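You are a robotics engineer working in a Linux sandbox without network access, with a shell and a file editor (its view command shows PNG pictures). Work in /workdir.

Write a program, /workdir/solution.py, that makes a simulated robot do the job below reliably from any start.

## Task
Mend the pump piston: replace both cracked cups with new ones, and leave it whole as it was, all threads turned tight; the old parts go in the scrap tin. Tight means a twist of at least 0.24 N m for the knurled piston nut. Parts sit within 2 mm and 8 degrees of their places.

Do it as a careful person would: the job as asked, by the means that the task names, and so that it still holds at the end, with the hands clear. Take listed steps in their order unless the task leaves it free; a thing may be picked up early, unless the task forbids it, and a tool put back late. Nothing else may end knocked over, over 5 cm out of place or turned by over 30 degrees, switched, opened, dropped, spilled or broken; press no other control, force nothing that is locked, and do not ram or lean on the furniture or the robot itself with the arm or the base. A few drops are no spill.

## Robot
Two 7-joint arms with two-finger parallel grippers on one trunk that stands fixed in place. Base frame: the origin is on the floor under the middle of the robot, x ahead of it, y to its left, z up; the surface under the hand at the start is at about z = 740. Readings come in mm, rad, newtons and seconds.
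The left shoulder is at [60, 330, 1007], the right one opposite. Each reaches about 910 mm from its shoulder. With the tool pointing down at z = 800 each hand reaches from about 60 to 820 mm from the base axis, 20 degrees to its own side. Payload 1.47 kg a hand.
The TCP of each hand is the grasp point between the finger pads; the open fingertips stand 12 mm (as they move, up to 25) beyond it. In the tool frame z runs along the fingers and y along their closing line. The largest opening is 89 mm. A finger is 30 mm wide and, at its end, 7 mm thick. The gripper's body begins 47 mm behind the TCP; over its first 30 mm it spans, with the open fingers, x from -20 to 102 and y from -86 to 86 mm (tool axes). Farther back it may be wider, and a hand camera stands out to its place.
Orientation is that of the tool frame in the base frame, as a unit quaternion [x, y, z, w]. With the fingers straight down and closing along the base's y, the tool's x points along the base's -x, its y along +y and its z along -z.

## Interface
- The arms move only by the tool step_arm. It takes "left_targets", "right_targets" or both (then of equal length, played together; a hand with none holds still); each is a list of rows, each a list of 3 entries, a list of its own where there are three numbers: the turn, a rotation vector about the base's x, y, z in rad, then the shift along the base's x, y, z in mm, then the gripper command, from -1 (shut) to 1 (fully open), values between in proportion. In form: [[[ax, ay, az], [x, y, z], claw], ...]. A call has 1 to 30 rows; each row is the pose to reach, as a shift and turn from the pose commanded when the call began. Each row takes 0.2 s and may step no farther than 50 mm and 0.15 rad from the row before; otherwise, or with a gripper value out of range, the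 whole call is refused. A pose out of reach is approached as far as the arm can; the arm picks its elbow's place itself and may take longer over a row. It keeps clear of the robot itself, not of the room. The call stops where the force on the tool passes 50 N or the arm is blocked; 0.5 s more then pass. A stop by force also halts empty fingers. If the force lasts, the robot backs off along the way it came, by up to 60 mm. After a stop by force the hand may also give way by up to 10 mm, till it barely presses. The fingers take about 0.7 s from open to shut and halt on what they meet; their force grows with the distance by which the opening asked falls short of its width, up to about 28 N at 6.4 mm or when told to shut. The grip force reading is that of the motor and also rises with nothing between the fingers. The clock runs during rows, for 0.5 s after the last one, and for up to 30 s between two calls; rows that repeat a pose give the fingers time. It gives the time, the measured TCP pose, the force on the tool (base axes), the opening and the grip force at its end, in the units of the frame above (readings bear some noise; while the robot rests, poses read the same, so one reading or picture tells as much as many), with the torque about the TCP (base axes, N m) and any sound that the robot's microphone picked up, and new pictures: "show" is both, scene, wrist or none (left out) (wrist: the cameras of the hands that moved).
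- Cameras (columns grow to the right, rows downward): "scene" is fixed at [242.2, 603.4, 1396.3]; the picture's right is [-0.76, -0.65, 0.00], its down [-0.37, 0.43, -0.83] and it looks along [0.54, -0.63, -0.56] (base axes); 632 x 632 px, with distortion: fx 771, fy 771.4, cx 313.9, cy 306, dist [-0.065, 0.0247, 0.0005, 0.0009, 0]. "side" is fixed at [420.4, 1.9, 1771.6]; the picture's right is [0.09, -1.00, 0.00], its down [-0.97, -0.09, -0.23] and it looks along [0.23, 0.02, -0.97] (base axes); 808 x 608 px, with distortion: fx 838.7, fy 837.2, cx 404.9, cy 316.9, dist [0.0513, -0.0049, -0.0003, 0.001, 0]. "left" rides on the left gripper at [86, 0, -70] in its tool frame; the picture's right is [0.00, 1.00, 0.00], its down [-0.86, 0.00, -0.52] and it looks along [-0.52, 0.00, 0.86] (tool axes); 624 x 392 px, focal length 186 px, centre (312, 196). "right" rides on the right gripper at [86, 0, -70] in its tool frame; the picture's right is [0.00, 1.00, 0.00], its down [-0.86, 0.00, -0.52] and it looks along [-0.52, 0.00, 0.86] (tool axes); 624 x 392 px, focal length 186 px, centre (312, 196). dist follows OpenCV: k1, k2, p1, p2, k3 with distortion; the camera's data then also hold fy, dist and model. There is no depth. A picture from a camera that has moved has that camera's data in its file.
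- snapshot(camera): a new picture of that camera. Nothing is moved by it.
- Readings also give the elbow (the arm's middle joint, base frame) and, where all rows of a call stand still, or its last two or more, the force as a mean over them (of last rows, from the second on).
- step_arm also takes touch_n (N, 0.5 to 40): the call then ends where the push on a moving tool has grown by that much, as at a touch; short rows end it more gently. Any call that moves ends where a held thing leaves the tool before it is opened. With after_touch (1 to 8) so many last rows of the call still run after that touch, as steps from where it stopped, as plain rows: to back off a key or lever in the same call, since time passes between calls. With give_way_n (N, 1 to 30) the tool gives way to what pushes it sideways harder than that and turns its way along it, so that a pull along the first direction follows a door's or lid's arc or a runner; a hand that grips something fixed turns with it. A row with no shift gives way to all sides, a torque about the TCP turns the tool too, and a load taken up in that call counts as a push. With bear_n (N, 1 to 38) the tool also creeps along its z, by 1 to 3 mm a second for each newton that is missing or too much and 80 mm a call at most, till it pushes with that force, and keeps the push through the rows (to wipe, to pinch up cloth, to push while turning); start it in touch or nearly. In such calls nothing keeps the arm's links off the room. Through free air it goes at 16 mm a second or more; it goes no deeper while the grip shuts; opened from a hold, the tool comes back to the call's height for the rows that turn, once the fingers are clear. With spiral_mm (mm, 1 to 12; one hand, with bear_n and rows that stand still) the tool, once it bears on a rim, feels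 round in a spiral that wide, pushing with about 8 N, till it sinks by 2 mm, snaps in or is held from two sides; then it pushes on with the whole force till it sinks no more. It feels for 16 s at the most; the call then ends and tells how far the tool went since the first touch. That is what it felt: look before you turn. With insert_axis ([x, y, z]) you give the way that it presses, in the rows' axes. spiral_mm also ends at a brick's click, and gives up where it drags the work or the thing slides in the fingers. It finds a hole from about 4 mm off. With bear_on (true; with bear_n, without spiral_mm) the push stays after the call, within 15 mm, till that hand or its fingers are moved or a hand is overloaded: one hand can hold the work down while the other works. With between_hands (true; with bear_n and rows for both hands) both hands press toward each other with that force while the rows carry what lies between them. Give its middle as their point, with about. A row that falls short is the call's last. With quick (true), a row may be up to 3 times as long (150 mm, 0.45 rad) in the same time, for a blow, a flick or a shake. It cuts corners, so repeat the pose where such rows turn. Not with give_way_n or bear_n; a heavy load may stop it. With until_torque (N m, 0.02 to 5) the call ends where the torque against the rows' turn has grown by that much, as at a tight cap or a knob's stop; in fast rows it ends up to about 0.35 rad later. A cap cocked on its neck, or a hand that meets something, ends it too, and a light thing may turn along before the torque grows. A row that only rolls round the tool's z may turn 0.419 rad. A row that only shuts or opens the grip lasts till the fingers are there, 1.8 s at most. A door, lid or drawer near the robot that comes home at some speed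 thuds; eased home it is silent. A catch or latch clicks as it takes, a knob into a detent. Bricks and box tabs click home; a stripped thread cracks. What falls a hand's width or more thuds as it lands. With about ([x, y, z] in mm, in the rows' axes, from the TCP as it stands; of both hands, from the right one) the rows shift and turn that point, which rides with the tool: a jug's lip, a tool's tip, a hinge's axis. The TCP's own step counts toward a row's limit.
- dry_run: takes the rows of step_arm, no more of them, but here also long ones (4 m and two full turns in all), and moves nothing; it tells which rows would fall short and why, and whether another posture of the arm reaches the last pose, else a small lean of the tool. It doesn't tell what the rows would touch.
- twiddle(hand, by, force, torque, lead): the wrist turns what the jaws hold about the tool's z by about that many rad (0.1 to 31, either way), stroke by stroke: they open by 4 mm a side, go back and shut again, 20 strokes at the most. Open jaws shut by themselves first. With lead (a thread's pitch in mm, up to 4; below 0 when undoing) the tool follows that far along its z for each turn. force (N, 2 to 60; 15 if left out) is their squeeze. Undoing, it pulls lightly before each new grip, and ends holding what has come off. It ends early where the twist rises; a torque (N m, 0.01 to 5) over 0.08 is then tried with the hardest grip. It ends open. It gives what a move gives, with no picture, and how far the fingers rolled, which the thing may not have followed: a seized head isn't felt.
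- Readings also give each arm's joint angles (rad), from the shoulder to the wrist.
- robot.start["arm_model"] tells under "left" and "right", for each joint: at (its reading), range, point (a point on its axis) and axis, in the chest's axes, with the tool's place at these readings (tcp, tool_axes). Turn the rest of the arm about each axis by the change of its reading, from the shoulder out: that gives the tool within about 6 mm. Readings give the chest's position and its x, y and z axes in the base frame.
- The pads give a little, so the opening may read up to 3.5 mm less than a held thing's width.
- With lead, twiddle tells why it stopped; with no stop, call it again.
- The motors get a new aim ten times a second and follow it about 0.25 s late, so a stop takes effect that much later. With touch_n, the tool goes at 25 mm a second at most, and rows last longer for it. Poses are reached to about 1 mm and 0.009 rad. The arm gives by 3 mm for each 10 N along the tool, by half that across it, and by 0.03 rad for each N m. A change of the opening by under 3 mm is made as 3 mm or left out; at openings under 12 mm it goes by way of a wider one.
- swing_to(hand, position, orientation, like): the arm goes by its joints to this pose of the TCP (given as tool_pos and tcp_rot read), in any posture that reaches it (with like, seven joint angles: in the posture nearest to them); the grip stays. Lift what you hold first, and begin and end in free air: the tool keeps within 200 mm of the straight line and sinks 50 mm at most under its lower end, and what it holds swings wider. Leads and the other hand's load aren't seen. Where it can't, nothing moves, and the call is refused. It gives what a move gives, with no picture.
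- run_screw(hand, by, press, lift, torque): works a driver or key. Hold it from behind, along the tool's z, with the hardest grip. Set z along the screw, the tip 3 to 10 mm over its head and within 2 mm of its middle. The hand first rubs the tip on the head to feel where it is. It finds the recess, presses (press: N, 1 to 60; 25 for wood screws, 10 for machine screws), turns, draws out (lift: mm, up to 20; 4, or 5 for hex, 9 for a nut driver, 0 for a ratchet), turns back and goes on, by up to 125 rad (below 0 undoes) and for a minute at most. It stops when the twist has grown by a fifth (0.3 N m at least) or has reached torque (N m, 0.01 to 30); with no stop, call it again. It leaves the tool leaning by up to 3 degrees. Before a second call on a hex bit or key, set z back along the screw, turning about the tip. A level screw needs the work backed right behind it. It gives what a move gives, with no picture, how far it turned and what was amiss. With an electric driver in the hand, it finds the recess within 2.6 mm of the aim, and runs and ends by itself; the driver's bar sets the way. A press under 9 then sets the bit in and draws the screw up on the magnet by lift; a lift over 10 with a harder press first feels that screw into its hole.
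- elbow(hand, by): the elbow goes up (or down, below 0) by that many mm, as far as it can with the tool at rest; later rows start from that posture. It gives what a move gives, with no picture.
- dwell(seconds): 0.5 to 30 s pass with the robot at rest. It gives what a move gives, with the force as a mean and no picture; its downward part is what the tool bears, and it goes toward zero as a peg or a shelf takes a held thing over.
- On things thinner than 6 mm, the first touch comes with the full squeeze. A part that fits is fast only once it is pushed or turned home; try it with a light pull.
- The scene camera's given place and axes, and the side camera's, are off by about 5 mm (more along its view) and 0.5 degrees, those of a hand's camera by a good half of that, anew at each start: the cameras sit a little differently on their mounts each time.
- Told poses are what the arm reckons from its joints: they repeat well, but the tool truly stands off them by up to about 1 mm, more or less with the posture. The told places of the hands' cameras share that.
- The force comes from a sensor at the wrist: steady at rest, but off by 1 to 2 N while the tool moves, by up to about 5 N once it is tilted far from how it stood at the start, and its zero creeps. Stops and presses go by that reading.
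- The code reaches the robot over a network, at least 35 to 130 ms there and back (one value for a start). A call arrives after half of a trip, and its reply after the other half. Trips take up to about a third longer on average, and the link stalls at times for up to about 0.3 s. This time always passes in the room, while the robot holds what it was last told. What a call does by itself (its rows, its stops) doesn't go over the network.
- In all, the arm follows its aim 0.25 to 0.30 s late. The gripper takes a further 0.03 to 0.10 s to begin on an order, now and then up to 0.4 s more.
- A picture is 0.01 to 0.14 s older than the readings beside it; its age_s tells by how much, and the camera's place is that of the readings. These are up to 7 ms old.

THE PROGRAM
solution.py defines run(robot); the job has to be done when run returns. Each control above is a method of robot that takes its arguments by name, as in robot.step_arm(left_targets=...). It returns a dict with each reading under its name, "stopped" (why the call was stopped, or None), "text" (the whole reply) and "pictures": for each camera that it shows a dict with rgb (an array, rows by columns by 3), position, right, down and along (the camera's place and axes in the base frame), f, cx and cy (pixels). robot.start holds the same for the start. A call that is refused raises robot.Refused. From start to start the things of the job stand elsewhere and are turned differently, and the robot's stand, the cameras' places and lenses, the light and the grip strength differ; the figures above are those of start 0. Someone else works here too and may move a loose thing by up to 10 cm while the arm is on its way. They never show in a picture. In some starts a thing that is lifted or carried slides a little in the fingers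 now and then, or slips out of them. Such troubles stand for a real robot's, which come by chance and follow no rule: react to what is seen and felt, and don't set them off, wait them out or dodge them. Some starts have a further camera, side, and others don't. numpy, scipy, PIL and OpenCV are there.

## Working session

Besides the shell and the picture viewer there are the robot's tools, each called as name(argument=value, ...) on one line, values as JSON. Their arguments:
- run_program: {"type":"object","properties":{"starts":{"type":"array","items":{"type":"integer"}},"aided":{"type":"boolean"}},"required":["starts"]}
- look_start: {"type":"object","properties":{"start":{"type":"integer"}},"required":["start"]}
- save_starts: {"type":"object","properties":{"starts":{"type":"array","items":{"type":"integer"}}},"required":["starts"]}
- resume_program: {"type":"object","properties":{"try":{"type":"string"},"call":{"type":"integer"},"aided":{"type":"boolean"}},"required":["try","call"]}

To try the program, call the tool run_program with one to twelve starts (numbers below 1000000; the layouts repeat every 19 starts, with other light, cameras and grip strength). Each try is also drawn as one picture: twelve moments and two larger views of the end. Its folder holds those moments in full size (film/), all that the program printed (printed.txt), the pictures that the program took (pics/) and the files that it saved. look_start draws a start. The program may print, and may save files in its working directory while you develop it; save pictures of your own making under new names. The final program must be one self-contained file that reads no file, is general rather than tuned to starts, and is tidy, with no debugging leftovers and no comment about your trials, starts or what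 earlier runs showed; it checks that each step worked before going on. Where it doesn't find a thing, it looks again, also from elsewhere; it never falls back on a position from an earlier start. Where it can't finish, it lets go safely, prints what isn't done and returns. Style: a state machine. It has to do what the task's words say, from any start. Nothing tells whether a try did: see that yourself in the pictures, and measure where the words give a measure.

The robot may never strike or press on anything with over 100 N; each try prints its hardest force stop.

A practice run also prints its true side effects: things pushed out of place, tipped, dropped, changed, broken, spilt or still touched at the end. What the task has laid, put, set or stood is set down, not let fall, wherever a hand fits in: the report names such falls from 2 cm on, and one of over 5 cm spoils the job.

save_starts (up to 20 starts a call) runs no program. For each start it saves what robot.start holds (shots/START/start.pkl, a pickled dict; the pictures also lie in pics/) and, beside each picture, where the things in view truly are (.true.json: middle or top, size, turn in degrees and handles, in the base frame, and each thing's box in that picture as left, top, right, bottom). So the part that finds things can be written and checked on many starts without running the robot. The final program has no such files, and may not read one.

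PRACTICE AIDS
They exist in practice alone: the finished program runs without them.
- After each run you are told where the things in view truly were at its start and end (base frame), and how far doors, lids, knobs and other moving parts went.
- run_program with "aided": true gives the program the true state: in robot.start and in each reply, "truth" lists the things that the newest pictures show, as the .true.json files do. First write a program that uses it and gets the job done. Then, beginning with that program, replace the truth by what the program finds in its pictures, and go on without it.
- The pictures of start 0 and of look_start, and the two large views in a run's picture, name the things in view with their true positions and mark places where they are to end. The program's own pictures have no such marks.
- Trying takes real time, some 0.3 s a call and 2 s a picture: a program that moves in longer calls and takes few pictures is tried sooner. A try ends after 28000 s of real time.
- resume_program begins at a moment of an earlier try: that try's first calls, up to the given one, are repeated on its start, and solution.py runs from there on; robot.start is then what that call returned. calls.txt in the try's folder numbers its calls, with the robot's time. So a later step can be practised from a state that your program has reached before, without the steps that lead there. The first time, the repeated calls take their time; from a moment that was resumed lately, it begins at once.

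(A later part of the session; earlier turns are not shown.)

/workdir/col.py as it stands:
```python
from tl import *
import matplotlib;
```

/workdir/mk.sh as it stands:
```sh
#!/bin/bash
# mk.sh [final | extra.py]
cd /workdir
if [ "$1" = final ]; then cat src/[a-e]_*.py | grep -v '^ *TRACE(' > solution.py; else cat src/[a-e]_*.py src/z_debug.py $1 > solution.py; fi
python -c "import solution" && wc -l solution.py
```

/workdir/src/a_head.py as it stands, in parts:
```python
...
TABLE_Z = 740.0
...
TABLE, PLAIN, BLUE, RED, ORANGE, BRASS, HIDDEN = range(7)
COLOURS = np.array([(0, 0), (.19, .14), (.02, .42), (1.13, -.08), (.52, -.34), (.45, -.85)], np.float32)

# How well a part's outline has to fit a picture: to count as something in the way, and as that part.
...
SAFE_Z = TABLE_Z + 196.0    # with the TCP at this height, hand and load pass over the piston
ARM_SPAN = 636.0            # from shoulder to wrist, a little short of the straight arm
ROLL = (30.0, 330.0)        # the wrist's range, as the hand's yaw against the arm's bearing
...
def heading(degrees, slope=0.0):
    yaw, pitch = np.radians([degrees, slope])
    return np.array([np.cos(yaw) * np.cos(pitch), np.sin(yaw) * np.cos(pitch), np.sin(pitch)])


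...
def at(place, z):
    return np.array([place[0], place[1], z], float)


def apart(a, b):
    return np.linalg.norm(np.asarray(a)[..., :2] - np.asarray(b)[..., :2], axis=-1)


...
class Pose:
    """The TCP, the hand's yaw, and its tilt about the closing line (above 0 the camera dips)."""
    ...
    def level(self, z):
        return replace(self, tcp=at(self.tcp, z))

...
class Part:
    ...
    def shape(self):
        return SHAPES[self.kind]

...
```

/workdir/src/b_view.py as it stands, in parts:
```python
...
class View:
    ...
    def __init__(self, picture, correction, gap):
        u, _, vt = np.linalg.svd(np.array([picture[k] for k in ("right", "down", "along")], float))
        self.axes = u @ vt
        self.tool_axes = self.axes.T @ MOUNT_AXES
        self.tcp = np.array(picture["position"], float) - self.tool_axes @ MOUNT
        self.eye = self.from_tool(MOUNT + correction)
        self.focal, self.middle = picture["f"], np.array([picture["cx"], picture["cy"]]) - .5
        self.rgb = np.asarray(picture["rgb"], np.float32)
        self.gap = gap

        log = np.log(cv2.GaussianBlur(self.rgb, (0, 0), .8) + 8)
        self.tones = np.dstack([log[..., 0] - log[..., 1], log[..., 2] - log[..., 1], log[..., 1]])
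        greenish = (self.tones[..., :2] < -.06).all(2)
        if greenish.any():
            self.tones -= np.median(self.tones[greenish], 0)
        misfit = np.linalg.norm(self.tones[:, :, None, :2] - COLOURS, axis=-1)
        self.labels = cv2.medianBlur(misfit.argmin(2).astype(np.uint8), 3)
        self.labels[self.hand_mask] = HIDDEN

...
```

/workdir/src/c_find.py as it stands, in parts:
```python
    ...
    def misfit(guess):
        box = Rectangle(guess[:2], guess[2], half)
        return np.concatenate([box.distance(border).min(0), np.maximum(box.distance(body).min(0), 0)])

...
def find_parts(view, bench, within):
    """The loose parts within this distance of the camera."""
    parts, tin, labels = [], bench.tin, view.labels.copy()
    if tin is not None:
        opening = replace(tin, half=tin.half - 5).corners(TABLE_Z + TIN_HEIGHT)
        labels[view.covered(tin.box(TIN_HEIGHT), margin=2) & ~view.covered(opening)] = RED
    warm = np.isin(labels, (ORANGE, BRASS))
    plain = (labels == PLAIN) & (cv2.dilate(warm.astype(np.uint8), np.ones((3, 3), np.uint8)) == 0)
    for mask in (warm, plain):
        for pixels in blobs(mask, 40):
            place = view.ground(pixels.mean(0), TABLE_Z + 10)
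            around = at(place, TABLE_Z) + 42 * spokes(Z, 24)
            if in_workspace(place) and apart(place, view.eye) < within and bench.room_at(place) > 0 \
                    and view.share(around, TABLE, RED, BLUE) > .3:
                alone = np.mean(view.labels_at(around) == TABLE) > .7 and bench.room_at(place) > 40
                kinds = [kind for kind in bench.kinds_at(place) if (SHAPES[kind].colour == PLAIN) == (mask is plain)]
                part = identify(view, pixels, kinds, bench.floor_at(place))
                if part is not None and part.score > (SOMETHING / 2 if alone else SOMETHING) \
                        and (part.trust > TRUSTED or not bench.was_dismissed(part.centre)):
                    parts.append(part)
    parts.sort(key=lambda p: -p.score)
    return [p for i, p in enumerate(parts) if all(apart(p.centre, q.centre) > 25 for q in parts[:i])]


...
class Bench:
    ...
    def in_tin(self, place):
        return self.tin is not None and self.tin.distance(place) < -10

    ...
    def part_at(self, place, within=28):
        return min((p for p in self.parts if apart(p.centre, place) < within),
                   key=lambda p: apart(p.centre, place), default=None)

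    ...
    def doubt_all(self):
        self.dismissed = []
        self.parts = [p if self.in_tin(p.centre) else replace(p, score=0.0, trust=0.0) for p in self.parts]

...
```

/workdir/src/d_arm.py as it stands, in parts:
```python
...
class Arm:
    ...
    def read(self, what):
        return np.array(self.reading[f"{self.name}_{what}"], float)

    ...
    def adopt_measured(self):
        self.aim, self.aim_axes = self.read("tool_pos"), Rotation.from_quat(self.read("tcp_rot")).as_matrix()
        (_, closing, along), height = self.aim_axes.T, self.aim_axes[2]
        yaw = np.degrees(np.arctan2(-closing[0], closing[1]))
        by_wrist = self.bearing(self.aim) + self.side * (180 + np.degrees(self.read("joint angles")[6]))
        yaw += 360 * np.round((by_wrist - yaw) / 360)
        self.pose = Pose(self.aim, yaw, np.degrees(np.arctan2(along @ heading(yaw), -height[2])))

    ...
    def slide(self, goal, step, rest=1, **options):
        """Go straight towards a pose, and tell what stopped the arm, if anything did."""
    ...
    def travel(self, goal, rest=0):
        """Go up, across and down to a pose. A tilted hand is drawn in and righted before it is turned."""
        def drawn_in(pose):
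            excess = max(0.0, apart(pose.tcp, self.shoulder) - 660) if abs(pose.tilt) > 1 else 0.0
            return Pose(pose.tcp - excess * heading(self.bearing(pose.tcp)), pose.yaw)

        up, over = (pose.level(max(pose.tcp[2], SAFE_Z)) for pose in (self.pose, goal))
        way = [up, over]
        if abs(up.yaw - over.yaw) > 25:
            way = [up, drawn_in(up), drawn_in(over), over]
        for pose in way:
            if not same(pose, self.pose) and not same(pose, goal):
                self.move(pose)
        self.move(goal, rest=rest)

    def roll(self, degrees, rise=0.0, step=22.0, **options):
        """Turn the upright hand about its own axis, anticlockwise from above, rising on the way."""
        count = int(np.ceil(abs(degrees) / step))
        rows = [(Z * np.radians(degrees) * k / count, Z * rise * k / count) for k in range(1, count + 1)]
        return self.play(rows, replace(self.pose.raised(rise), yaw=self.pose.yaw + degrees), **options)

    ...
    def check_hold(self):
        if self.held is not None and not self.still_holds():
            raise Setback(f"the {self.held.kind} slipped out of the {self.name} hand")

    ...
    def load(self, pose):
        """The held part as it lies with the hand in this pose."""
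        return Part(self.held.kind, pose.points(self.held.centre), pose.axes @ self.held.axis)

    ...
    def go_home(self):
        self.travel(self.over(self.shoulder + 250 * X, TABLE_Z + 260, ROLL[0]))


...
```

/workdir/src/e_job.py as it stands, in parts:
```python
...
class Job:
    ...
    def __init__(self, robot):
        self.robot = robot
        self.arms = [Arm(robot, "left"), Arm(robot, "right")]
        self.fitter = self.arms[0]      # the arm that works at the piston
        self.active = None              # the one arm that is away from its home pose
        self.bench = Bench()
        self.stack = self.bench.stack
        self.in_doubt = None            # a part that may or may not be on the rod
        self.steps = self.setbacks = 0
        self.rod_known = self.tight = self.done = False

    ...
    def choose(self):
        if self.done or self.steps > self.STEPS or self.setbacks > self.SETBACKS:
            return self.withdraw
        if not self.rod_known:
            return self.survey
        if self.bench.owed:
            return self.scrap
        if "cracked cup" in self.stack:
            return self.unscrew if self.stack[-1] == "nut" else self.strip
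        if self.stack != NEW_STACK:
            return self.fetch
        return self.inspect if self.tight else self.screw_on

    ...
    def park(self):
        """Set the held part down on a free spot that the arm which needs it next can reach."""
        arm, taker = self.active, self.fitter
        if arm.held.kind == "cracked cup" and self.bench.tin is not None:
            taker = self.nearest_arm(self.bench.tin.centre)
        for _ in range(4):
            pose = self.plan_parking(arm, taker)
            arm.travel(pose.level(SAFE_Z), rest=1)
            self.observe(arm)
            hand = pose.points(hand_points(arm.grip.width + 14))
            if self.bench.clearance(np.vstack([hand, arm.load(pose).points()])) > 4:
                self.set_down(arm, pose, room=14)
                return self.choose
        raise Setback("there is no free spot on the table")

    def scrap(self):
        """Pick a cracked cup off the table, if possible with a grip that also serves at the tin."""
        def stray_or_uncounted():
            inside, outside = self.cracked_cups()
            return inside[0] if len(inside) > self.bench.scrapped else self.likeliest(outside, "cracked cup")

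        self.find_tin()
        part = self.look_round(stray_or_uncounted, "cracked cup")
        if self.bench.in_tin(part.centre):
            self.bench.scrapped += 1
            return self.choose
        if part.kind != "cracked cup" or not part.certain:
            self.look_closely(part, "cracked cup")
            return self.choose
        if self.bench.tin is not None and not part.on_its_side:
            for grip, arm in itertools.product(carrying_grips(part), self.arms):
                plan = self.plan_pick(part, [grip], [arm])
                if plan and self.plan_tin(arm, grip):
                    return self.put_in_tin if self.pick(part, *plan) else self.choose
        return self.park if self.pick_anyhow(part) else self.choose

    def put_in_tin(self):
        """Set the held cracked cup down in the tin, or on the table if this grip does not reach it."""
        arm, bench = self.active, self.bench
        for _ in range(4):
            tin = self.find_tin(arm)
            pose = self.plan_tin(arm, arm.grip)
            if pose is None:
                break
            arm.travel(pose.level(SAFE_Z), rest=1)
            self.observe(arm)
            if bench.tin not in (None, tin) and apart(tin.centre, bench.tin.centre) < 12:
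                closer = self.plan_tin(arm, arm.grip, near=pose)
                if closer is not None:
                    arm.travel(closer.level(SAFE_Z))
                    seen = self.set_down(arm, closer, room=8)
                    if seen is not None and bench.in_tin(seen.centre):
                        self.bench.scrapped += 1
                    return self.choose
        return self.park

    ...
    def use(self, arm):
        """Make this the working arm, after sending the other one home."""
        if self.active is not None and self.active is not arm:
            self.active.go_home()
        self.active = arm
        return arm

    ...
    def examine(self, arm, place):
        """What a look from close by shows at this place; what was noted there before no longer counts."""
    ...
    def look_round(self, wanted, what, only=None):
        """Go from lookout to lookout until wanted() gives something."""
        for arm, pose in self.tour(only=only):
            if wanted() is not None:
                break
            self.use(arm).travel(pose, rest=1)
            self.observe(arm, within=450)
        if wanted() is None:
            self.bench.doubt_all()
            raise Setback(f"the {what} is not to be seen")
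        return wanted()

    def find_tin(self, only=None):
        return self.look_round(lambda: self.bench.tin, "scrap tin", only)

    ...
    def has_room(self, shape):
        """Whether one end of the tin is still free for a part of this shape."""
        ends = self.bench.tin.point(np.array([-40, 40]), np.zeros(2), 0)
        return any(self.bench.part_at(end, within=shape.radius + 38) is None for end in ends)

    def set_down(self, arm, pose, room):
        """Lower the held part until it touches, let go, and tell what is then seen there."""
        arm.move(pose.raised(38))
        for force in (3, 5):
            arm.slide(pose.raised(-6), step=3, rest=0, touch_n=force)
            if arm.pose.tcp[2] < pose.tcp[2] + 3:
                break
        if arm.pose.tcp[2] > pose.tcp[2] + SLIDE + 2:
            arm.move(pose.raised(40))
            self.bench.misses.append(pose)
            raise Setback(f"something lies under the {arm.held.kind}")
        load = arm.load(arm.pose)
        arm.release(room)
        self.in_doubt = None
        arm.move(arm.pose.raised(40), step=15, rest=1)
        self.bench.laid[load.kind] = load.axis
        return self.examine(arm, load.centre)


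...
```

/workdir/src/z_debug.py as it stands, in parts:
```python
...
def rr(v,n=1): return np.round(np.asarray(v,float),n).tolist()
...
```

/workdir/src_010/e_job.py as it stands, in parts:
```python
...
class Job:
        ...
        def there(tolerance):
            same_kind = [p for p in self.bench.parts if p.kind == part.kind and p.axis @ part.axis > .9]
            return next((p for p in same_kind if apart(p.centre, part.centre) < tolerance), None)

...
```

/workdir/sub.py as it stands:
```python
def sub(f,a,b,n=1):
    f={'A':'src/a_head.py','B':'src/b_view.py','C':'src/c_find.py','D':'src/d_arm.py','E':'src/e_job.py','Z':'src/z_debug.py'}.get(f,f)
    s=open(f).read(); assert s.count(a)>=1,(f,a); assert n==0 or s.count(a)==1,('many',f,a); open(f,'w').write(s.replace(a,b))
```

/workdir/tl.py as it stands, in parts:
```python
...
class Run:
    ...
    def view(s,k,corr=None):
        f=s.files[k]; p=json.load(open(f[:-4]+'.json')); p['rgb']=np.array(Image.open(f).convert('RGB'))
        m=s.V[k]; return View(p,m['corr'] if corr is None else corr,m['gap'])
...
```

View /workdir/m2.png

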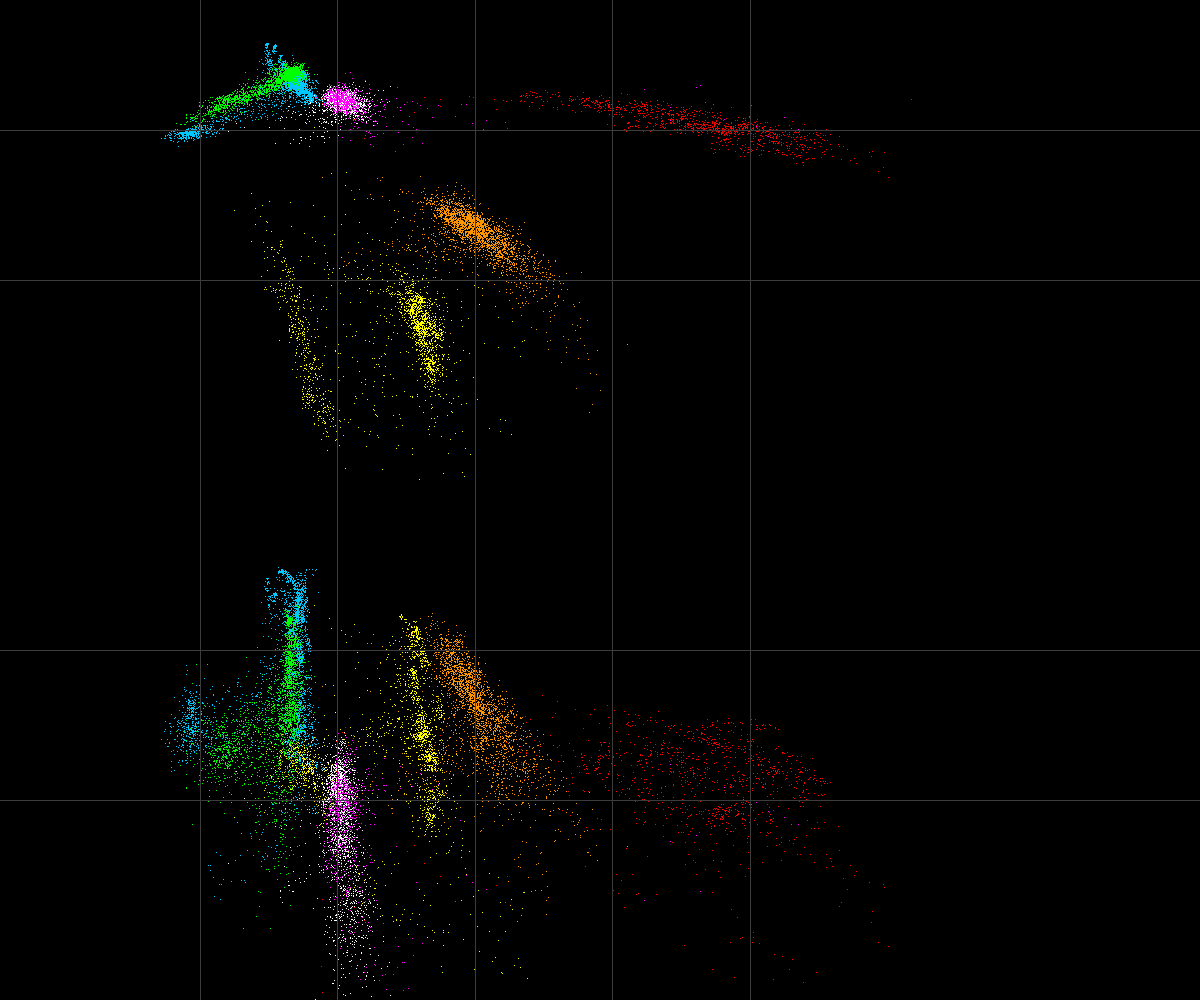

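```bash
cd /workdir && rm col.py; cat > ed9.py <<'EOF'
from sub import sub
sub('A','''COLOURS = np.array([(0, 0), (.19, .14), (.02, .42), (1.13, -.08), (.52, -.34), (.45, -.85)], np.float32)
''','''COLOURS = {(0, 0): TABLE, (.19, .14): PLAIN, (.02, .42): BLUE, (1.13, -.08): RED, (.64, .1): RED,
           (.52, -.34): ORANGE, (.45, -.85): BRASS}
''')
sub('B','''        misfit = np.linalg.norm(self.tones[:, :, None, :2] - COLOURS, axis=-1)
        self.labels = cv2.medianBlur(misfit.argmin(2).astype(np.uint8), 3)
''','''        misfit = np.linalg.norm(self.tones[:, :, None, :2] - np.float32(list(COLOURS)), axis=-1)
        self.labels = cv2.medianBlur(np.uint8(list(COLOURS.values()))[misfit.argmin(2)], 3)
''')
sub('C','''        if tin is not None:
            self.tin = tin
        elif self.tin is not None:
''','''        if tin is not None:
            if self.tin is None or apart(tin.centre, view.eye) < 250 or apart(tin.centre, self.tin.centre) > 25:
                self.tin = tin
        elif self.tin is not None:
''')
sub('A','''ARM_SPAN = 636.0 ''','''HOME_Z = TABLE_Z + 260.0
ARM_SPAN = 636.0 ''')
sub('D','''        up, over = (pose.level(max(pose.tcp[2], SAFE_Z)) for pose in (self.pose, goal))
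''','''        self.unwind()
        up, over = (pose.level(max(pose.tcp[2], SAFE_Z)) for pose in (self.pose, goal))
''')
sub('D','''    def roll(self, degrees''','''    def unwind(self):
        """As the upper arm passes the vertical, the shoulder may wind up; if it has, swing it back there."""
        if abs(self.read("joint angles")[2]) < 1.5:
            return
        bearing = self.bearing(self.pose.tcp)
        self.slide(self.pose.level(max(self.pose.tcp[2], SAFE_Z)), step=40)
        self.slide(Pose(at(self.shoulder + 400 * heading(bearing), HOME_Z), self.pose.yaw), step=40)
        roll = np.clip(self.side * (self.pose.yaw - bearing), *ROLL)
        pose = self.over(self.pose.tcp, HOME_Z, roll)
        plain = np.radians([-self.side * bearing, 0, 0, 120, 0, 75, roll - 180])
        self.reading = self.robot.swing_to(hand=self.name, position=pose.tcp.tolist(), like=plain.tolist(),
                                           orientation=Rotation.from_matrix(pose.axes).as_quat().tolist())
        self.adopt_measured()
        self.check_hold()

    def roll(self, degrees''')
sub('D','''        self.travel(self.over(self.shoulder + 250 * X, TABLE_Z + 260, ROLL[0]))
''','''        if apart(self.pose.tcp, self.shoulder) > 420:
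            self.travel(self.over(self.shoulder + 420 * X, HOME_Z, ROLL[0]))
        self.travel(self.over(self.shoulder + 250 * X, HOME_Z, ROLL[0]))
''')
sub('E','''        for _ in range(4):
            tin = self.find_tin(arm)''','''        for attempt in range(4):
            tin = self.find_tin(arm)''')
sub('E','''            if bench.tin not in (None, tin) and apart(tin.centre, bench.tin.centre) < 12:
''','''            if bench.tin is not None and (attempt or bench.tin is not tin) and apart(tin.centre, bench.tin.centre) < 12:
''')
sub('E','''                    seen = self.set_down(arm, closer, room=8)
                    if seen is not None and bench.in_tin(seen.centre):
                        self.bench.scrapped += 1
''','''                    if bench.in_tin(self.set_down(arm, closer, room=8)):
                        bench.scrapped += 1
''')
sub('E','''        return self.examine(arm, load.centre)
''','''        return (self.examine(arm, load.centre) or load).centre
''')
sub('E','''let go, and tell what is then seen there."""''','''let go, and tell where it then lies."""''')
sub('E','''        if self.bench.owed:
            return self.scrap''','''        if self.bench.owed and (self.tight or not self.cup_lost):
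            return self.scrap''')
sub('E','''        self.rod_known = self.tight''','''        self.cup_lost = False           # a cracked cup was not found; the search goes on at the end
        self.rod_known = self.tight''')
sub('E','''        self.find_tin()
        part = self.look_round(stray_or_uncounted, "cracked cup")
''','''        self.cup_lost = True
        self.find_tin()
        part = self.look_round(stray_or_uncounted, "cracked cup")
        self.cup_lost = False
''')
sub('E','''            self.bench.doubt_all()
''','''            self.bench.doubt_all()
            self.setbacks += 2
''')
sub('E','''        return any(self.bench.part_at(end, within=shape.radius + 38) is None for end in ends)''','''        return any(self.bench.part_at(end, within=shape.radius + 38) is None for end in ends)''')
EOF
python ed9.py; cat > x_post.py <<'EOF'

def MAIN(job):
    for arm in job.arms:
        arm.go_home()
    for arm in job.arms:
        s=arm.side
        for far,near in (((615,s*87),(400,s*100)),((650,s*50),(310,s*330)),((700,s*250),(380,-s*20))):
            job.use(arm).travel(arm.over(far,SAFE_Z,30)); arm.travel(arm.over(far,SAFE_Z,320)); a=rr(arm.read('joint angles'))
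            arm.travel(arm.over(near,SAFE_Z,320)); b=rr(arm.read('joint angles')); arm.travel(arm.over(near,SAFE_Z,30)); c=rr(arm.read('joint angles'))
            arm.travel(arm.over(far,SAFE_Z,30)); print(a,b,c,rr(arm.read('joint angles')))
        arm.travel(arm.over((615,s*87),SAFE_Z,320)); arm.go_home(); print('home',rr(arm.read('joint angles')))
EOF
./mk.sh x_post.py
```

```text
1585 solution.py
```

run_program(starts=[2], aided=true)

```text
start 2: the program ran to its end; ended at 237 s after 73 calls; force stops 0; side effects: none; picture: runs/018_start2/film.png
truly, at the start (base frame, mm): new cup middle [477.0, 23.0, 747.0], turned -108.0 degrees; piston spacer middle [600.0, -10.0, 830.0], turned -90.0 degrees; new cup middle [599.0, 219.0, 747.0], turned -17.0 degrees; piston follower middle [600.0, -10.0, 857.0], turned -90.0 degrees; knurled piston nut middle [600.0, -10.0, 876.0], turned -90.0 degrees; cracked cup middle [600.0, -10.0, 822.0], turned -90.0 degrees; cracked cup middle [600.0, -10.0, 849.0], turned -90.0 degrees; scrap top [680.0, -240.0, 744.0], turned -90.0 degrees
truly, at the end (base frame, mm): new cup middle [477.0, 23.0, 747.0], turned -108.0 degrees; piston spacer middle [600.0, -10.0, 830.0], turned -90.0 degrees; new cup middle [599.0, 219.0, 747.0], turned -17.0 degrees; piston follower middle [600.0, -10.0, 857.0], turned -90.0 degrees; knurled piston nut middle [600.0, -10.0, 876.0], turned -90.0 degrees; cracked cup middle [600.0, -10.0, 822.0], turned -90.0 degrees; cracked cup middle [600.0, -10.0, 849.0], turned -90.0 degrees; scrap top [680.0, -240.0, 744.0], turned -90.0 degrees
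[1.2, 0.9, -1.3, 1.4, 0.9, 1.5, 2.0] [2.2, 0.8, -1.9, 2.2, 0.8, 1.3, 1.8] [1.0, -0.2, -0.4, 2.3, -0.1, 1.0, -2.6] [0.8, 0.5, -0.5, 1.5, 0.3, 1.2, -2.8]
[1.0, 1.0, -1.2, 1.1, 0.9, 1.5, 2.1] [2.2, 1.1, -2.4, 2.7, 0.7, 1.4, 1.8] [0.7, -1.0, -0.6, 2.8, -0.5, 1.3, -2.1] [0.8, 0.8, -0.7, 1.1, 0.5, 1.4, -2.8]
[0.8, 1.1, -1.4, 1.2, 1.1, 1.6, 2.0] [2.1, 1.1, -1.8, 2.0, 1.0, 1.5, 1.7] [0.9, 0.0, -0.1, 2.1, 0.0, 1.0, -2.6] [0.4, 0.7, -0.4, 1.2, 0.2, 1.3, -2.7]
home [0.9, -1.0, -0.6, 2.6, -0.5, 1.5, -2.0]
[1.2, 1.1, -1.5, 1.4, 1.0, 1.6, 1.9] [2.1, 1.0, -1.9, 2.2, 1.0, 1.5, 1.7] [1.0, -0.2, -0.4, 2.3, -0.1, 1.0, -2.6] [0.8, 0.5, -0.5, 1.5, 0.2, 1.2, -2.8]
[1.0, 1.0, -1.2, 1.1, 0.9, 1.5, 2.1] [2.2, 1.1, -2.4, 2.7, 0.7, 1.4, 1.8] [0.7, -1.0, -0.6, 2.8, -0.5, 1.3, -2.1] [0.8, 0.8, -0.7, 1.1, 0.5, 1.4, -2.9]
[0.8, 1.1, -1.4, 1.2, 1.1, 1.6, 2.0] [2.1, 1.1, -1.8, 2.0, 1.0, 1.5, 1.7] [0.9, 0.0, -0.1, 2.1, -0.0, 1.0, -2.6] [0.4, 0.7, -0.4, 1.2, 0.2, 1.3, -2.7]
home [0.9, -1.0, -0.6, 2.6, -0.5, 1.5, -2.1]
fitter left rod None calls 73 looks 0 steps 0 clock 237.1
```

```bash
cd /workdir && grep -B2 -A1 swin runs/018_start2/log.txt | cut -c1-190 | head -14; sed -i 's/\[2\]) < 1.5:/[2]) < 1.7:/' src/d_arm.py; ./mk.sh
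```

```text
   7 t=19.0 l step n2 d=[0.0, 0.0, 0.0] w=0.00 p=[400.1, 100.2, 935.9] F=[0.1, -0.2, 0.1] Tz=-0.01 g=88.8/0.0 J=[2.2, 0.8, -1.9, 2.2, 0.8, 1.3, 1.8] el=1221   
   8 t=20.2 l step n3 d=[-8.7, 5.9, 64.0] w=0.00 p=[391.4, 105.8, 1000.0] F=[0.0, 0.0, 0.1] Tz=0.0 g=88.8/0.0 J=[2.3, 0.8, -2.0, 2.2, 0.7, 1.5, 1.8] el=1225   
   9 t=23.4 l swin n1 d=[0.0, 0.0, 0.0] w=0.00 p=[391.2, 106.2, 999.9] F=[0.0, -0.1, 0.1] Tz=-0.01 g=88.8/0.1 J=[0.5, -0.3, 0.0, 2.2, 0.0, 1.2, 2.4] el=1304 {'hand': 'left', 'position': [391
  10 t=28.5 l step n22 d=[5.0, -3.5, -36.0] w=2.86 p=[395.7, 102.3, 963.9] F=[0.0, 0.0, 0.0] Tz=0.0 g=88.8/0.2 J=[0.8, -0.2, -0.2, 2.3, -0.0, 1.1, -0.4] el=1304   
--
  17 t=49.0 l step n2 d=[0.0, 0.0, 0.0] w=0.00 p=[309.9, 329.6, 935.8] F=[0.1, 0.0, -0.2] Tz=0.0 g=88.8/0.1 J=[2.2, 1.1, -2.4, 2.7, 0.7, 1.4, 1.8] el=1170   
  18 t=50.8 l step n6 d=[149.9, 0.1, 64.0] w=0.00 p=[460.3, 330.3, 1000.2] F=[0.1, 0.0, -0.2] Tz=-0.01 g=88.8/0.0 J=[1.8, 0.7, -2.1, 2.2, 0.6, 1.4, 1.9] el=1252   
  19 t=54.7 l swin n1 d=[0.0, 0.0, 0.0] w=0.00 p=[460.3, 330.1, 1000.1] F=[-0.1, 0.2, -0.1] Tz=-0.02 g=88.8/0.0 J=[-0.1, -0.3, 0.1, 2.2, 0.0, 1.2, 2.4] el=1304 {'hand': 'left', 'position': [
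  20 t=59.7 l step n22 d=[-84.8, -0.1, -36.2] w=2.86 p=[375.1, 330.3, 963.9] F=[0.2, -0.1, 0.1] Tz=0.01 g=88.8/0.0 J=[0.3, -0.6, -0.3, 2.5, -0.2, 1.1, -0.3] el=1283   
--
  27 t=81.8 l step n2 d=[0.0, 0.0, 0.0] w=0.00 p=[379.4, -20.1, 936.2] F=[0.0, 0.1, -0.1] Tz=-0.01 g=88.8/0.0 J=[2.1, 1.1, -1.8, 2.0, 1.0, 1.5, 1.7] el=1160   
  28 t=83.3 l step n4 d=[-50.1, 54.8, 64.0] w=0.00 p=[329.4, 35.4, 999.7] F=[0.0, 0.1, 0.0] Tz=-0.01 g=88.8/0.1 J=[2.4, 1.1, -2.0, 2.1, 0.9, 1.7, 1.7] el=1170   
  29 t=86.5 l swin n1 d=[0.0, 0.0, 0.0] w=0.00 p=[330.3, 34.9, 999.7] F=[0.0, 0.1, 0.1] Tz=-0.01 g=88.8/0.1 J=[0.8, -0.3, 0.0, 2.2, 0.0, 1.2, 2.4] el=1304 {'hand': 'left', 'position': [329.8
  30 t=91.6 l step n22 d=[28.0, -31.0, -35.9] w=2.85 p=[358.1, 4.1, 964.4] F=[0.0, -0.1, 0.1] Tz=0.0 g=88.8/0.1 J=[0.9, -0.1, -0.1, 2.1, -0.0, 1.1, -0.4] el=1303   
1574 solution.py
```

run_program(starts=[54,19,21,27,28,29,30,31,32,33,36,37])

```text
start 54: the program ran to its end; ended at 693 s after 405 calls; force stops 0; side effects: none; picture: runs/019_start54/film.png
truly, at the start (base frame, mm): new cup middle [545.0, -29.0, 747.0], turned -26.0 degrees; piston spacer middle [650.0, -60.0, 830.0], turned -90.0 degrees; new cup middle [715.0, 218.0, 747.0], turned -107.0 degrees; piston follower middle [650.0, -60.0, 857.0], turned -90.0 degrees; knurled piston nut middle [650.0, -60.0, 876.0], turned -90.0 degrees; cracked cup middle [650.0, -60.0, 822.0], turned -90.0 degrees; cracked cup middle [650.0, -60.0, 849.0], turned -90.0 degrees; scrap top [748.0, 32.0, 744.0], turned -73.0 degrees
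truly, at the end (base frame, mm): new cup middle [650.0, -60.0, 822.0], turned 115.0 degrees; piston spacer middle [650.0, -59.0, 830.0], turned -88.0 degrees; new cup middle [650.0, -59.0, 849.0], turned -157.0 degrees; piston follower middle [650.0, -60.0, 857.0], turned -90.0 degrees; knurled piston nut middle [650.0, -60.0, 876.0], turned 123.0 degrees; cracked cup middle [758.0, 2.0, 751.0], turned 78.0 degrees; cracked cup middle [736.0, 67.0, 751.0], turned -157.0 degrees; scrap top [748.0, 32.0, 744.0], turned -73.0 degrees
The nut bears a twist of 0.40 N m.
The piston is mended.
fitter right rod [649.8, -60.2] calls 405 looks 62 steps 58 clock 693.3

start 19: the program ran to its end; ended at 668 s after 400 calls; force stops 0; side effects: none; picture: runs/019_start19/film.png
truly, at the start (base frame, mm): new cup middle [670.0, 232.0, 747.0], turned -161.0 degrees; piston spacer middle [650.0, 40.0, 830.0], turned -90.0 degrees; new cup middle [770.0, 41.0, 747.0], turned 67.0 degrees; piston follower middle [650.0, 40.0, 857.0], turned -90.0 degrees; knurled piston nut middle [650.0, 40.0, 876.0], turned -90.0 degrees; cracked cup middle [650.0, 40.0, 822.0], turned -90.0 degrees; cracked cup middle [650.0, 40.0, 849.0], turned -90.0 degrees; scrap top [730.0, -190.0, 744.0], turned -90.0 degrees
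truly, at the end (base frame, mm): new cup middle [650.0, 40.0, 822.0], turned -167.0 degrees; piston spacer middle [650.0, 40.0, 830.0], turned -95.0 degrees; new cup middle [649.0, 40.0, 849.0], turned -47.0 degrees; piston follower middle [650.0, 40.0, 857.0], turned -94.0 degrees; knurled piston nut middle [650.0, 40.0, 876.0], turned -161.0 degrees; cracked cup middle [730.0, -153.0, 751.0], turned -10.0 degrees; cracked cup middle [732.0, -229.0, 751.0], turned 154.0 degrees; scrap top [730.0, -190.0, 744.0], turned -90.0 degrees
The nut bears a twist of 0.37 N m.
The piston is mended.
fitter left rod [650.8, 40.5] calls 400 looks 60 steps 56 clock 668.5

start 21: the program ran to its end; ended at 549 s after 339 calls; force stops 0; side effects: none; picture: runs/019_start21/film.png
truly, at the start (base frame, mm): new cup middle [477.0, 23.0, 747.0], turned -108.0 degrees; piston spacer middle [600.0, -10.0, 830.0], turned -90.0 degrees; new cup middle [599.0, 219.0, 747.0], turned -17.0 degrees; piston follower middle [600.0, -10.0, 857.0], turned -90.0 degrees; knurled piston nut middle [600.0, -10.0, 876.0], turned -90.0 degrees; cracked cup middle [600.0, -10.0, 822.0], turned -90.0 degrees; cracked cup middle [600.0, -10.0, 849.0], turned -90.0 degrees; scrap top [680.0, -240.0, 744.0], turned -90.0 degrees
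truly, at the end (base frame, mm): new cup middle [599.0, -10.0, 822.0], turned -129.0 degrees; piston spacer middle [600.0, -10.0, 830.0], turned -89.0 degrees; new cup middle [599.0, -10.0, 849.0], turned -64.0 degrees; piston follower middle [600.0, -10.0, 857.0], turned -91.0 degrees; knurled piston nut middle [600.0, -10.0, 876.0], turned 127.0 degrees; cracked cup middle [682.0, -280.0, 751.0], turned -166.0 degrees; cracked cup middle [681.0, -201.0, 751.0], turned -168.0 degrees; scrap top [680.0, -240.0, 744.0], turned -90.0 degrees
The nut bears a twist of 0.47 N m.
The piston is mended.
fitter right rod [599.9, -10.4] calls 339 looks 52 steps 48 clock 549.3

start 27: the program ran to its end; ended at 593 s after 375 calls; force stops 0; side effects: none; picture: runs/019_start27/film.png
truly, at the start (base frame, mm): new cup middle [598.0, 103.0, 747.0], turned -174.0 degrees; piston spacer middle [650.0, -60.0, 830.0], turned -90.0 degrees; new cup middle [688.0, 84.0, 747.0], turned 155.0 degrees; piston follower middle [650.0, -60.0, 857.0], turned -90.0 degrees; knurled piston nut middle [650.0, -60.0, 876.0], turned -90.0 degrees; cracked cup middle [650.0, -60.0, 822.0], turned -90.0 degrees; cracked cup middle [650.0, -60.0, 849.0], turned -90.0 degrees; scrap top [730.0, -290.0, 744.0], turned -90.0 degrees
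truly, at the end (base frame, mm): new cup middle [650.0, -60.0, 822.0], turned 153.0 degrees; piston spacer middle [650.0, -60.0, 830.0], turned -89.0 degrees; new cup middle [649.0, -60.0, 849.0], turned 79.0 degrees; piston follower middle [650.0, -60.0, 857.0], turned -89.0 degrees; knurled piston nut middle [650.0, -60.0, 876.0], turned 118.0 degrees; cracked cup middle [730.0, -251.0, 751.0], turned -168.0 degrees; cracked cup middle [730.0, -330.0, 751.0], turned -165.0 degrees; scrap top [730.0, -290.0, 744.0], turned -90.0 degrees
The nut bears a twist of 0.34 N m.
The piston is mended.
fitter right rod [650.1, -60.2] calls 375 looks 56 steps 51 clock 592.5

start 28: the program ran to its end; ended at 588 s after 341 calls; force stops 0; side effects: none; picture: runs/019_start28/film.png
truly, at the start (base frame, mm): new cup middle [525.0, 101.0, 747.0], turned -105.0 degrees; piston spacer middle [600.0, -10.0, 830.0], turned -90.0 degrees; new cup middle [683.0, 229.0, 747.0], turned 160.0 degrees; piston follower middle [600.0, -10.0, 857.0], turned -90.0 degrees; knurled piston nut middle [600.0, -10.0, 876.0], turned -90.0 degrees; cracked cup middle [600.0, -10.0, 822.0], turned -90.0 degrees; cracked cup middle [600.0, -10.0, 849.0], turned -90.0 degrees; scrap top [680.0, -240.0, 744.0], turned -90.0 degrees
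truly, at the end (base frame, mm): new cup middle [600.0, -10.0, 822.0], turned -78.0 degrees; piston spacer middle [600.0, -10.0, 830.0], turned -83.0 degrees; new cup middle [600.0, -10.0, 849.0], turned 110.0 degrees; piston follower middle [600.0, -10.0, 857.0], turned -90.0 degrees; knurled piston nut middle [600.0, -10.0, 876.0], turned 127.0 degrees; cracked cup middle [681.0, -282.0, 751.0], turned -165.0 degrees; cracked cup middle [681.0, -203.0, 751.0], turned -168.0 degrees; scrap top [680.0, -240.0, 744.0], turned -90.0 degrees
The nut bears a twist of 0.40 N m.
The piston is mended.
fitter right rod [599.5, -10.8] calls 341 looks 52 steps 48 clock 587.8

start 29: the program ran to its end; ended at 585 s after 340 calls; force stops 0; side effects: none; picture: runs/019_start29/film.png
truly, at the start (base frame, mm): new cup middle [732.0, 198.0, 747.0], turned 116.0 degrees; piston spacer middle [650.0, -60.0, 830.0], turned -90.0 degrees; new cup middle [505.0, 28.0, 747.0], turned 168.0 degrees; piston follower middle [650.0, -60.0, 857.0], turned -90.0 degrees; knurled piston nut middle [650.0, -60.0, 876.0], turned -90.0 degrees; cracked cup middle [650.0, -60.0, 822.0], turned -90.0 degrees; cracked cup middle [650.0, -60.0, 849.0], turned -90.0 degrees; scrap top [730.0, -290.0, 744.0], turned -90.0 degrees
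truly, at the end (base frame, mm): new cup middle [649.0, -60.0, 849.0], turned 70.0 degrees; piston spacer middle [650.0, -59.0, 830.0], turned -88.0 degrees; new cup middle [650.0, -60.0, 822.0], turned 143.0 degrees; piston follower middle [650.0, -60.0, 857.0], turned -89.0 degrees; knurled piston nut middle [650.0, -60.0, 876.0], turned 124.0 degrees; cracked cup middle [730.0, -251.0, 751.0], turned -168.0 degrees; cracked cup middle [729.0, -332.0, 751.0], turned -166.0 degrees; scrap top [730.0, -290.0, 744.0], turned -90.0 degrees
The nut bears a twist of 0.46 N m.
The piston is mended.
fitter right rod [649.5, -59.9] calls 340 looks 52 steps 48 clock 584.8

start 30: the program ran to its end; ended at 539 s after 320 calls; force stops 0; side effects: none; picture: runs/019_start30/film.png
truly, at the start (base frame, mm): new cup middle [480.0, -23.0, 747.0], turned -61.0 degrees; piston spacer middle [600.0, -60.0, 830.0], turned -90.0 degrees; new cup middle [502.0, 68.0, 747.0], turned 2.0 degrees; piston follower middle [600.0, -60.0, 857.0], turned -90.0 degrees; knurled piston nut middle [600.0, -60.0, 876.0], turned -90.0 degrees; cracked cup middle [600.0, -60.0, 822.0], turned -90.0 degrees; cracked cup middle [600.0, -60.0, 849.0], turned -90.0 degrees; scrap top [680.0, -290.0, 744.0], turned -90.0 degrees; scrap tin middle [680.0, -290.0, 755.0], turned -90.0 degrees
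truly, at the end (base frame, mm): new cup middle [599.0, -60.0, 822.0], turned -21.0 degrees; piston spacer middle [600.0, -59.0, 830.0], turned -86.0 degrees; new cup middle [599.0, -60.0, 849.0], turned -24.0 degrees; piston follower middle [600.0, -60.0, 857.0], turned -88.0 degrees; knurled piston nut middle [600.0, -60.0, 876.0], turned 122.0 degrees; cracked cup middle [681.0, -329.0, 751.0], turned -167.0 degrees; cracked cup middle [681.0, -250.0, 751.0], turned -170.0 degrees; scrap top [680.0, -290.0, 744.0], turned -90.0 degrees; scrap tin middle [680.0, -290.0, 755.0], turned -90.0 degrees
The nut bears a twist of 0.43 N m.
The piston is mended.
fitter right rod [599.9, -59.4] calls 320 looks 48 steps 45 clock 539.0

start 31: the program ran to its end; ended at 597 s after 348 calls; force stops 0; side effects: none; picture: runs/019_start31/film.png
truly, at the start (base frame, mm): new cup middle [525.0, 136.0, 747.0], turned 21.0 degrees; piston spacer middle [600.0, -10.0, 830.0], turned -90.0 degrees; new cup middle [634.0, 161.0, 747.0], turned 17.0 degrees; piston follower middle [600.0, -10.0, 857.0], turned -90.0 degrees; knurled piston nut middle [600.0, -10.0, 876.0], turned -90.0 degrees; cracked cup middle [600.0, -10.0, 822.0], turned -90.0 degrees; cracked cup middle [600.0, -10.0, 849.0], turned -90.0 degrees; scrap top [680.0, -240.0, 744.0], turned -90.0 degrees
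truly, at the end (base frame, mm): new cup middle [600.0, -10.0, 822.0], turned -5.0 degrees; piston spacer middle [600.0, -9.0, 830.0], turned -83.0 degrees; new cup middle [600.0, -10.0, 849.0], turned -17.0 degrees; piston follower middle [600.0, -9.0, 857.0], turned -89.0 degrees; knurled piston nut middle [600.0, -10.0, 876.0], turned 123.0 degrees; cracked cup middle [680.0, -279.0, 751.0], turned -163.0 degrees; cracked cup middle [680.0, -202.0, 751.0], turned -168.0 degrees; scrap top [680.0, -240.0, 744.0], turned -90.0 degrees
The nut bears a twist of 0.43 N m.
The piston is mended.
fitter right rod [599.6, -10.0] calls 348 looks 52 steps 48 clock 597.4

start 32: the program ran to its end; ended at 600 s after 351 calls; force stops 0; side effects: none; picture: runs/019_start32/film.png
truly, at the start (base frame, mm): new cup middle [620.0, 132.0, 747.0], turned 79.0 degrees; piston spacer middle [600.0, -110.0, 830.0], turned -90.0 degrees; new cup middle [523.0, 46.0, 747.0], turned -29.0 degrees; piston follower middle [600.0, -110.0, 857.0], turned -90.0 degrees; knurled piston nut middle [600.0, -110.0, 876.0], turned -90.0 degrees; cracked cup middle [600.0, -110.0, 822.0], turned -90.0 degrees; cracked cup middle [600.0, -110.0, 849.0], turned -90.0 degrees; scrap top [680.0, -340.0, 744.0], turned -90.0 degrees; scrap tin middle [680.0, -340.0, 755.0], turned -90.0 degrees
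truly, at the end (base frame, mm): new cup middle [600.0, -110.0, 849.0], turned 35.0 degrees; piston spacer middle [600.0, -109.0, 830.0], turned -92.0 degrees; new cup middle [600.0, -109.0, 822.0], turned -57.0 degrees; piston follower middle [600.0, -109.0, 857.0], turned -93.0 degrees; knurled piston nut middle [600.0, -110.0, 876.0], turned 124.0 degrees; cracked cup middle [680.0, -380.0, 751.0], turned -168.0 degrees; cracked cup middle [680.0, -300.0, 751.0], turned -160.0 degrees; scrap top [680.0, -340.0, 744.0], turned -90.0 degrees; scrap tin middle [680.0, -340.0, 755.0], turned -90.0 degrees
The nut bears a twist of 0.40 N m.
The piston is mended.
fitter right rod [600.8, -109.7] calls 351 looks 52 steps 48 clock 600.2

start 33: the program ran to its end; ended at 701 s after 415 calls; force stops 0; side effects: none; picture: runs/019_start33/film.png
truly, at the start (base frame, mm): new cup middle [692.0, 59.0, 747.0], turned -92.0 degrees; piston spacer middle [600.0, 90.0, 830.0], turned -90.0 degrees; new cup middle [446.0, 231.0, 747.0], turned -40.0 degrees; piston follower middle [600.0, 90.0, 857.0], turned -90.0 degrees; knurled piston nut middle [600.0, 90.0, 876.0], turned -90.0 degrees; cracked cup middle [600.0, 90.0, 822.0], turned -90.0 degrees; cracked cup middle [600.0, 90.0, 849.0], turned -90.0 degrees; scrap top [680.0, -140.0, 744.0], turned -90.0 degrees
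truly, at the end (base frame, mm): new cup middle [599.0, 90.0, 849.0], turned -106.0 degrees; piston spacer middle [600.0, 90.0, 830.0], turned -93.0 degrees; new cup middle [599.0, 90.0, 822.0], turned -40.0 degrees; piston follower middle [599.0, 90.0, 857.0], turned -94.0 degrees; knurled piston nut middle [600.0, 90.0, 876.0], turned -166.0 degrees; cracked cup middle [680.0, -180.0, 751.0], turned 160.0 degrees; cracked cup middle [680.0, -101.0, 751.0], turned -51.0 degrees; scrap top [680.0, -140.0, 744.0], turned -90.0 degrees
[call 151] Setback in put_in_tin: the cracked cup slipped out of the right hand
  call 152 ['heard: thud']
The nut bears a twist of 0.42 N m.
The piston is mended.
fitter left rod [599.7, 89.9] calls 415 looks 63 steps 60 clock 701.1

start 36: the program ran to its end; ended at 534 s after 321 calls; force stops 0; side effects: none; picture: runs/019_start36/film.png
truly, at the start (base frame, mm): new cup middle [473.0, 60.0, 747.0], turned 18.0 degrees; piston spacer middle [600.0, -10.0, 830.0], turned -90.0 degrees; new cup middle [445.0, 144.0, 747.0], turned 7.0 degrees; piston follower middle [600.0, -10.0, 857.0], turned -90.0 degrees; knurled piston nut middle [600.0, -10.0, 876.0], turned -90.0 degrees; cracked cup middle [600.0, -10.0, 822.0], turned -90.0 degrees; cracked cup middle [600.0, -10.0, 849.0], turned -90.0 degrees; scrap top [680.0, -240.0, 744.0], turned -90.0 degrees
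truly, at the end (base frame, mm): new cup middle [600.0, -10.0, 822.0], turned 65.0 degrees; piston spacer middle [600.0, -10.0, 830.0], turned -89.0 degrees; new cup middle [600.0, -10.0, 849.0], turned -25.0 degrees; piston follower middle [600.0, -10.0, 857.0], turned -91.0 degrees; knurled piston nut middle [600.0, -10.0, 876.0], turned 125.0 degrees; cracked cup middle [682.0, -280.0, 751.0], turned -165.0 degrees; cracked cup middle [680.0, -202.0, 751.0], turned -168.0 degrees; scrap top [681.0, -240.0, 744.0], turned -90.0 degrees
The nut bears a twist of 0.45 N m.
The piston is mended.
fitter right rod [599.4, -9.2] calls 321 looks 48 steps 45 clock 534.0

start 37: the program ran to its end; ended at 672 s after 385 calls; force stops 0; side effects: none; picture: runs/019_start37/film.png
truly, at the start (base frame, mm): new cup middle [705.0, -2.0, 747.0], turned -129.0 degrees; piston spacer middle [600.0, 90.0, 830.0], turned -90.0 degrees; new cup middle [678.0, 268.0, 747.0], turned 78.0 degrees; piston follower middle [600.0, 90.0, 857.0], turned -90.0 degrees; knurled piston nut middle [600.0, 90.0, 876.0], turned -90.0 degrees; cracked cup middle [600.0, 90.0, 822.0], turned -90.0 degrees; cracked cup middle [600.0, 90.0, 849.0], turned -90.0 degrees; scrap top [680.0, -140.0, 744.0], turned -90.0 degrees; scrap tin middle [680.0, -140.0, 755.0], turned -90.0 degrees
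truly, at the end (base frame, mm): new cup middle [600.0, 90.0, 849.0], turned 120.0 degrees; piston spacer middle [599.0, 90.0, 830.0], turned -94.0 degrees; new cup middle [600.0, 90.0, 822.0], turned 68.0 degrees; piston follower middle [600.0, 91.0, 857.0], turned -92.0 degrees; knurled piston nut middle [600.0, 90.0, 876.0], turned -170.0 degrees; cracked cup middle [680.0, -181.0, 751.0], turned 155.0 degrees; cracked cup middle [681.0, -100.0, 751.0], turned 153.0 degrees; scrap top [680.0, -140.0, 744.0], turned -90.0 degrees
The nut bears a twist of 0.41 N m.
The piston is mended.
fitter left rod [599.4, 91.2] calls 385 looks 60 steps 56 clock 671.5
```

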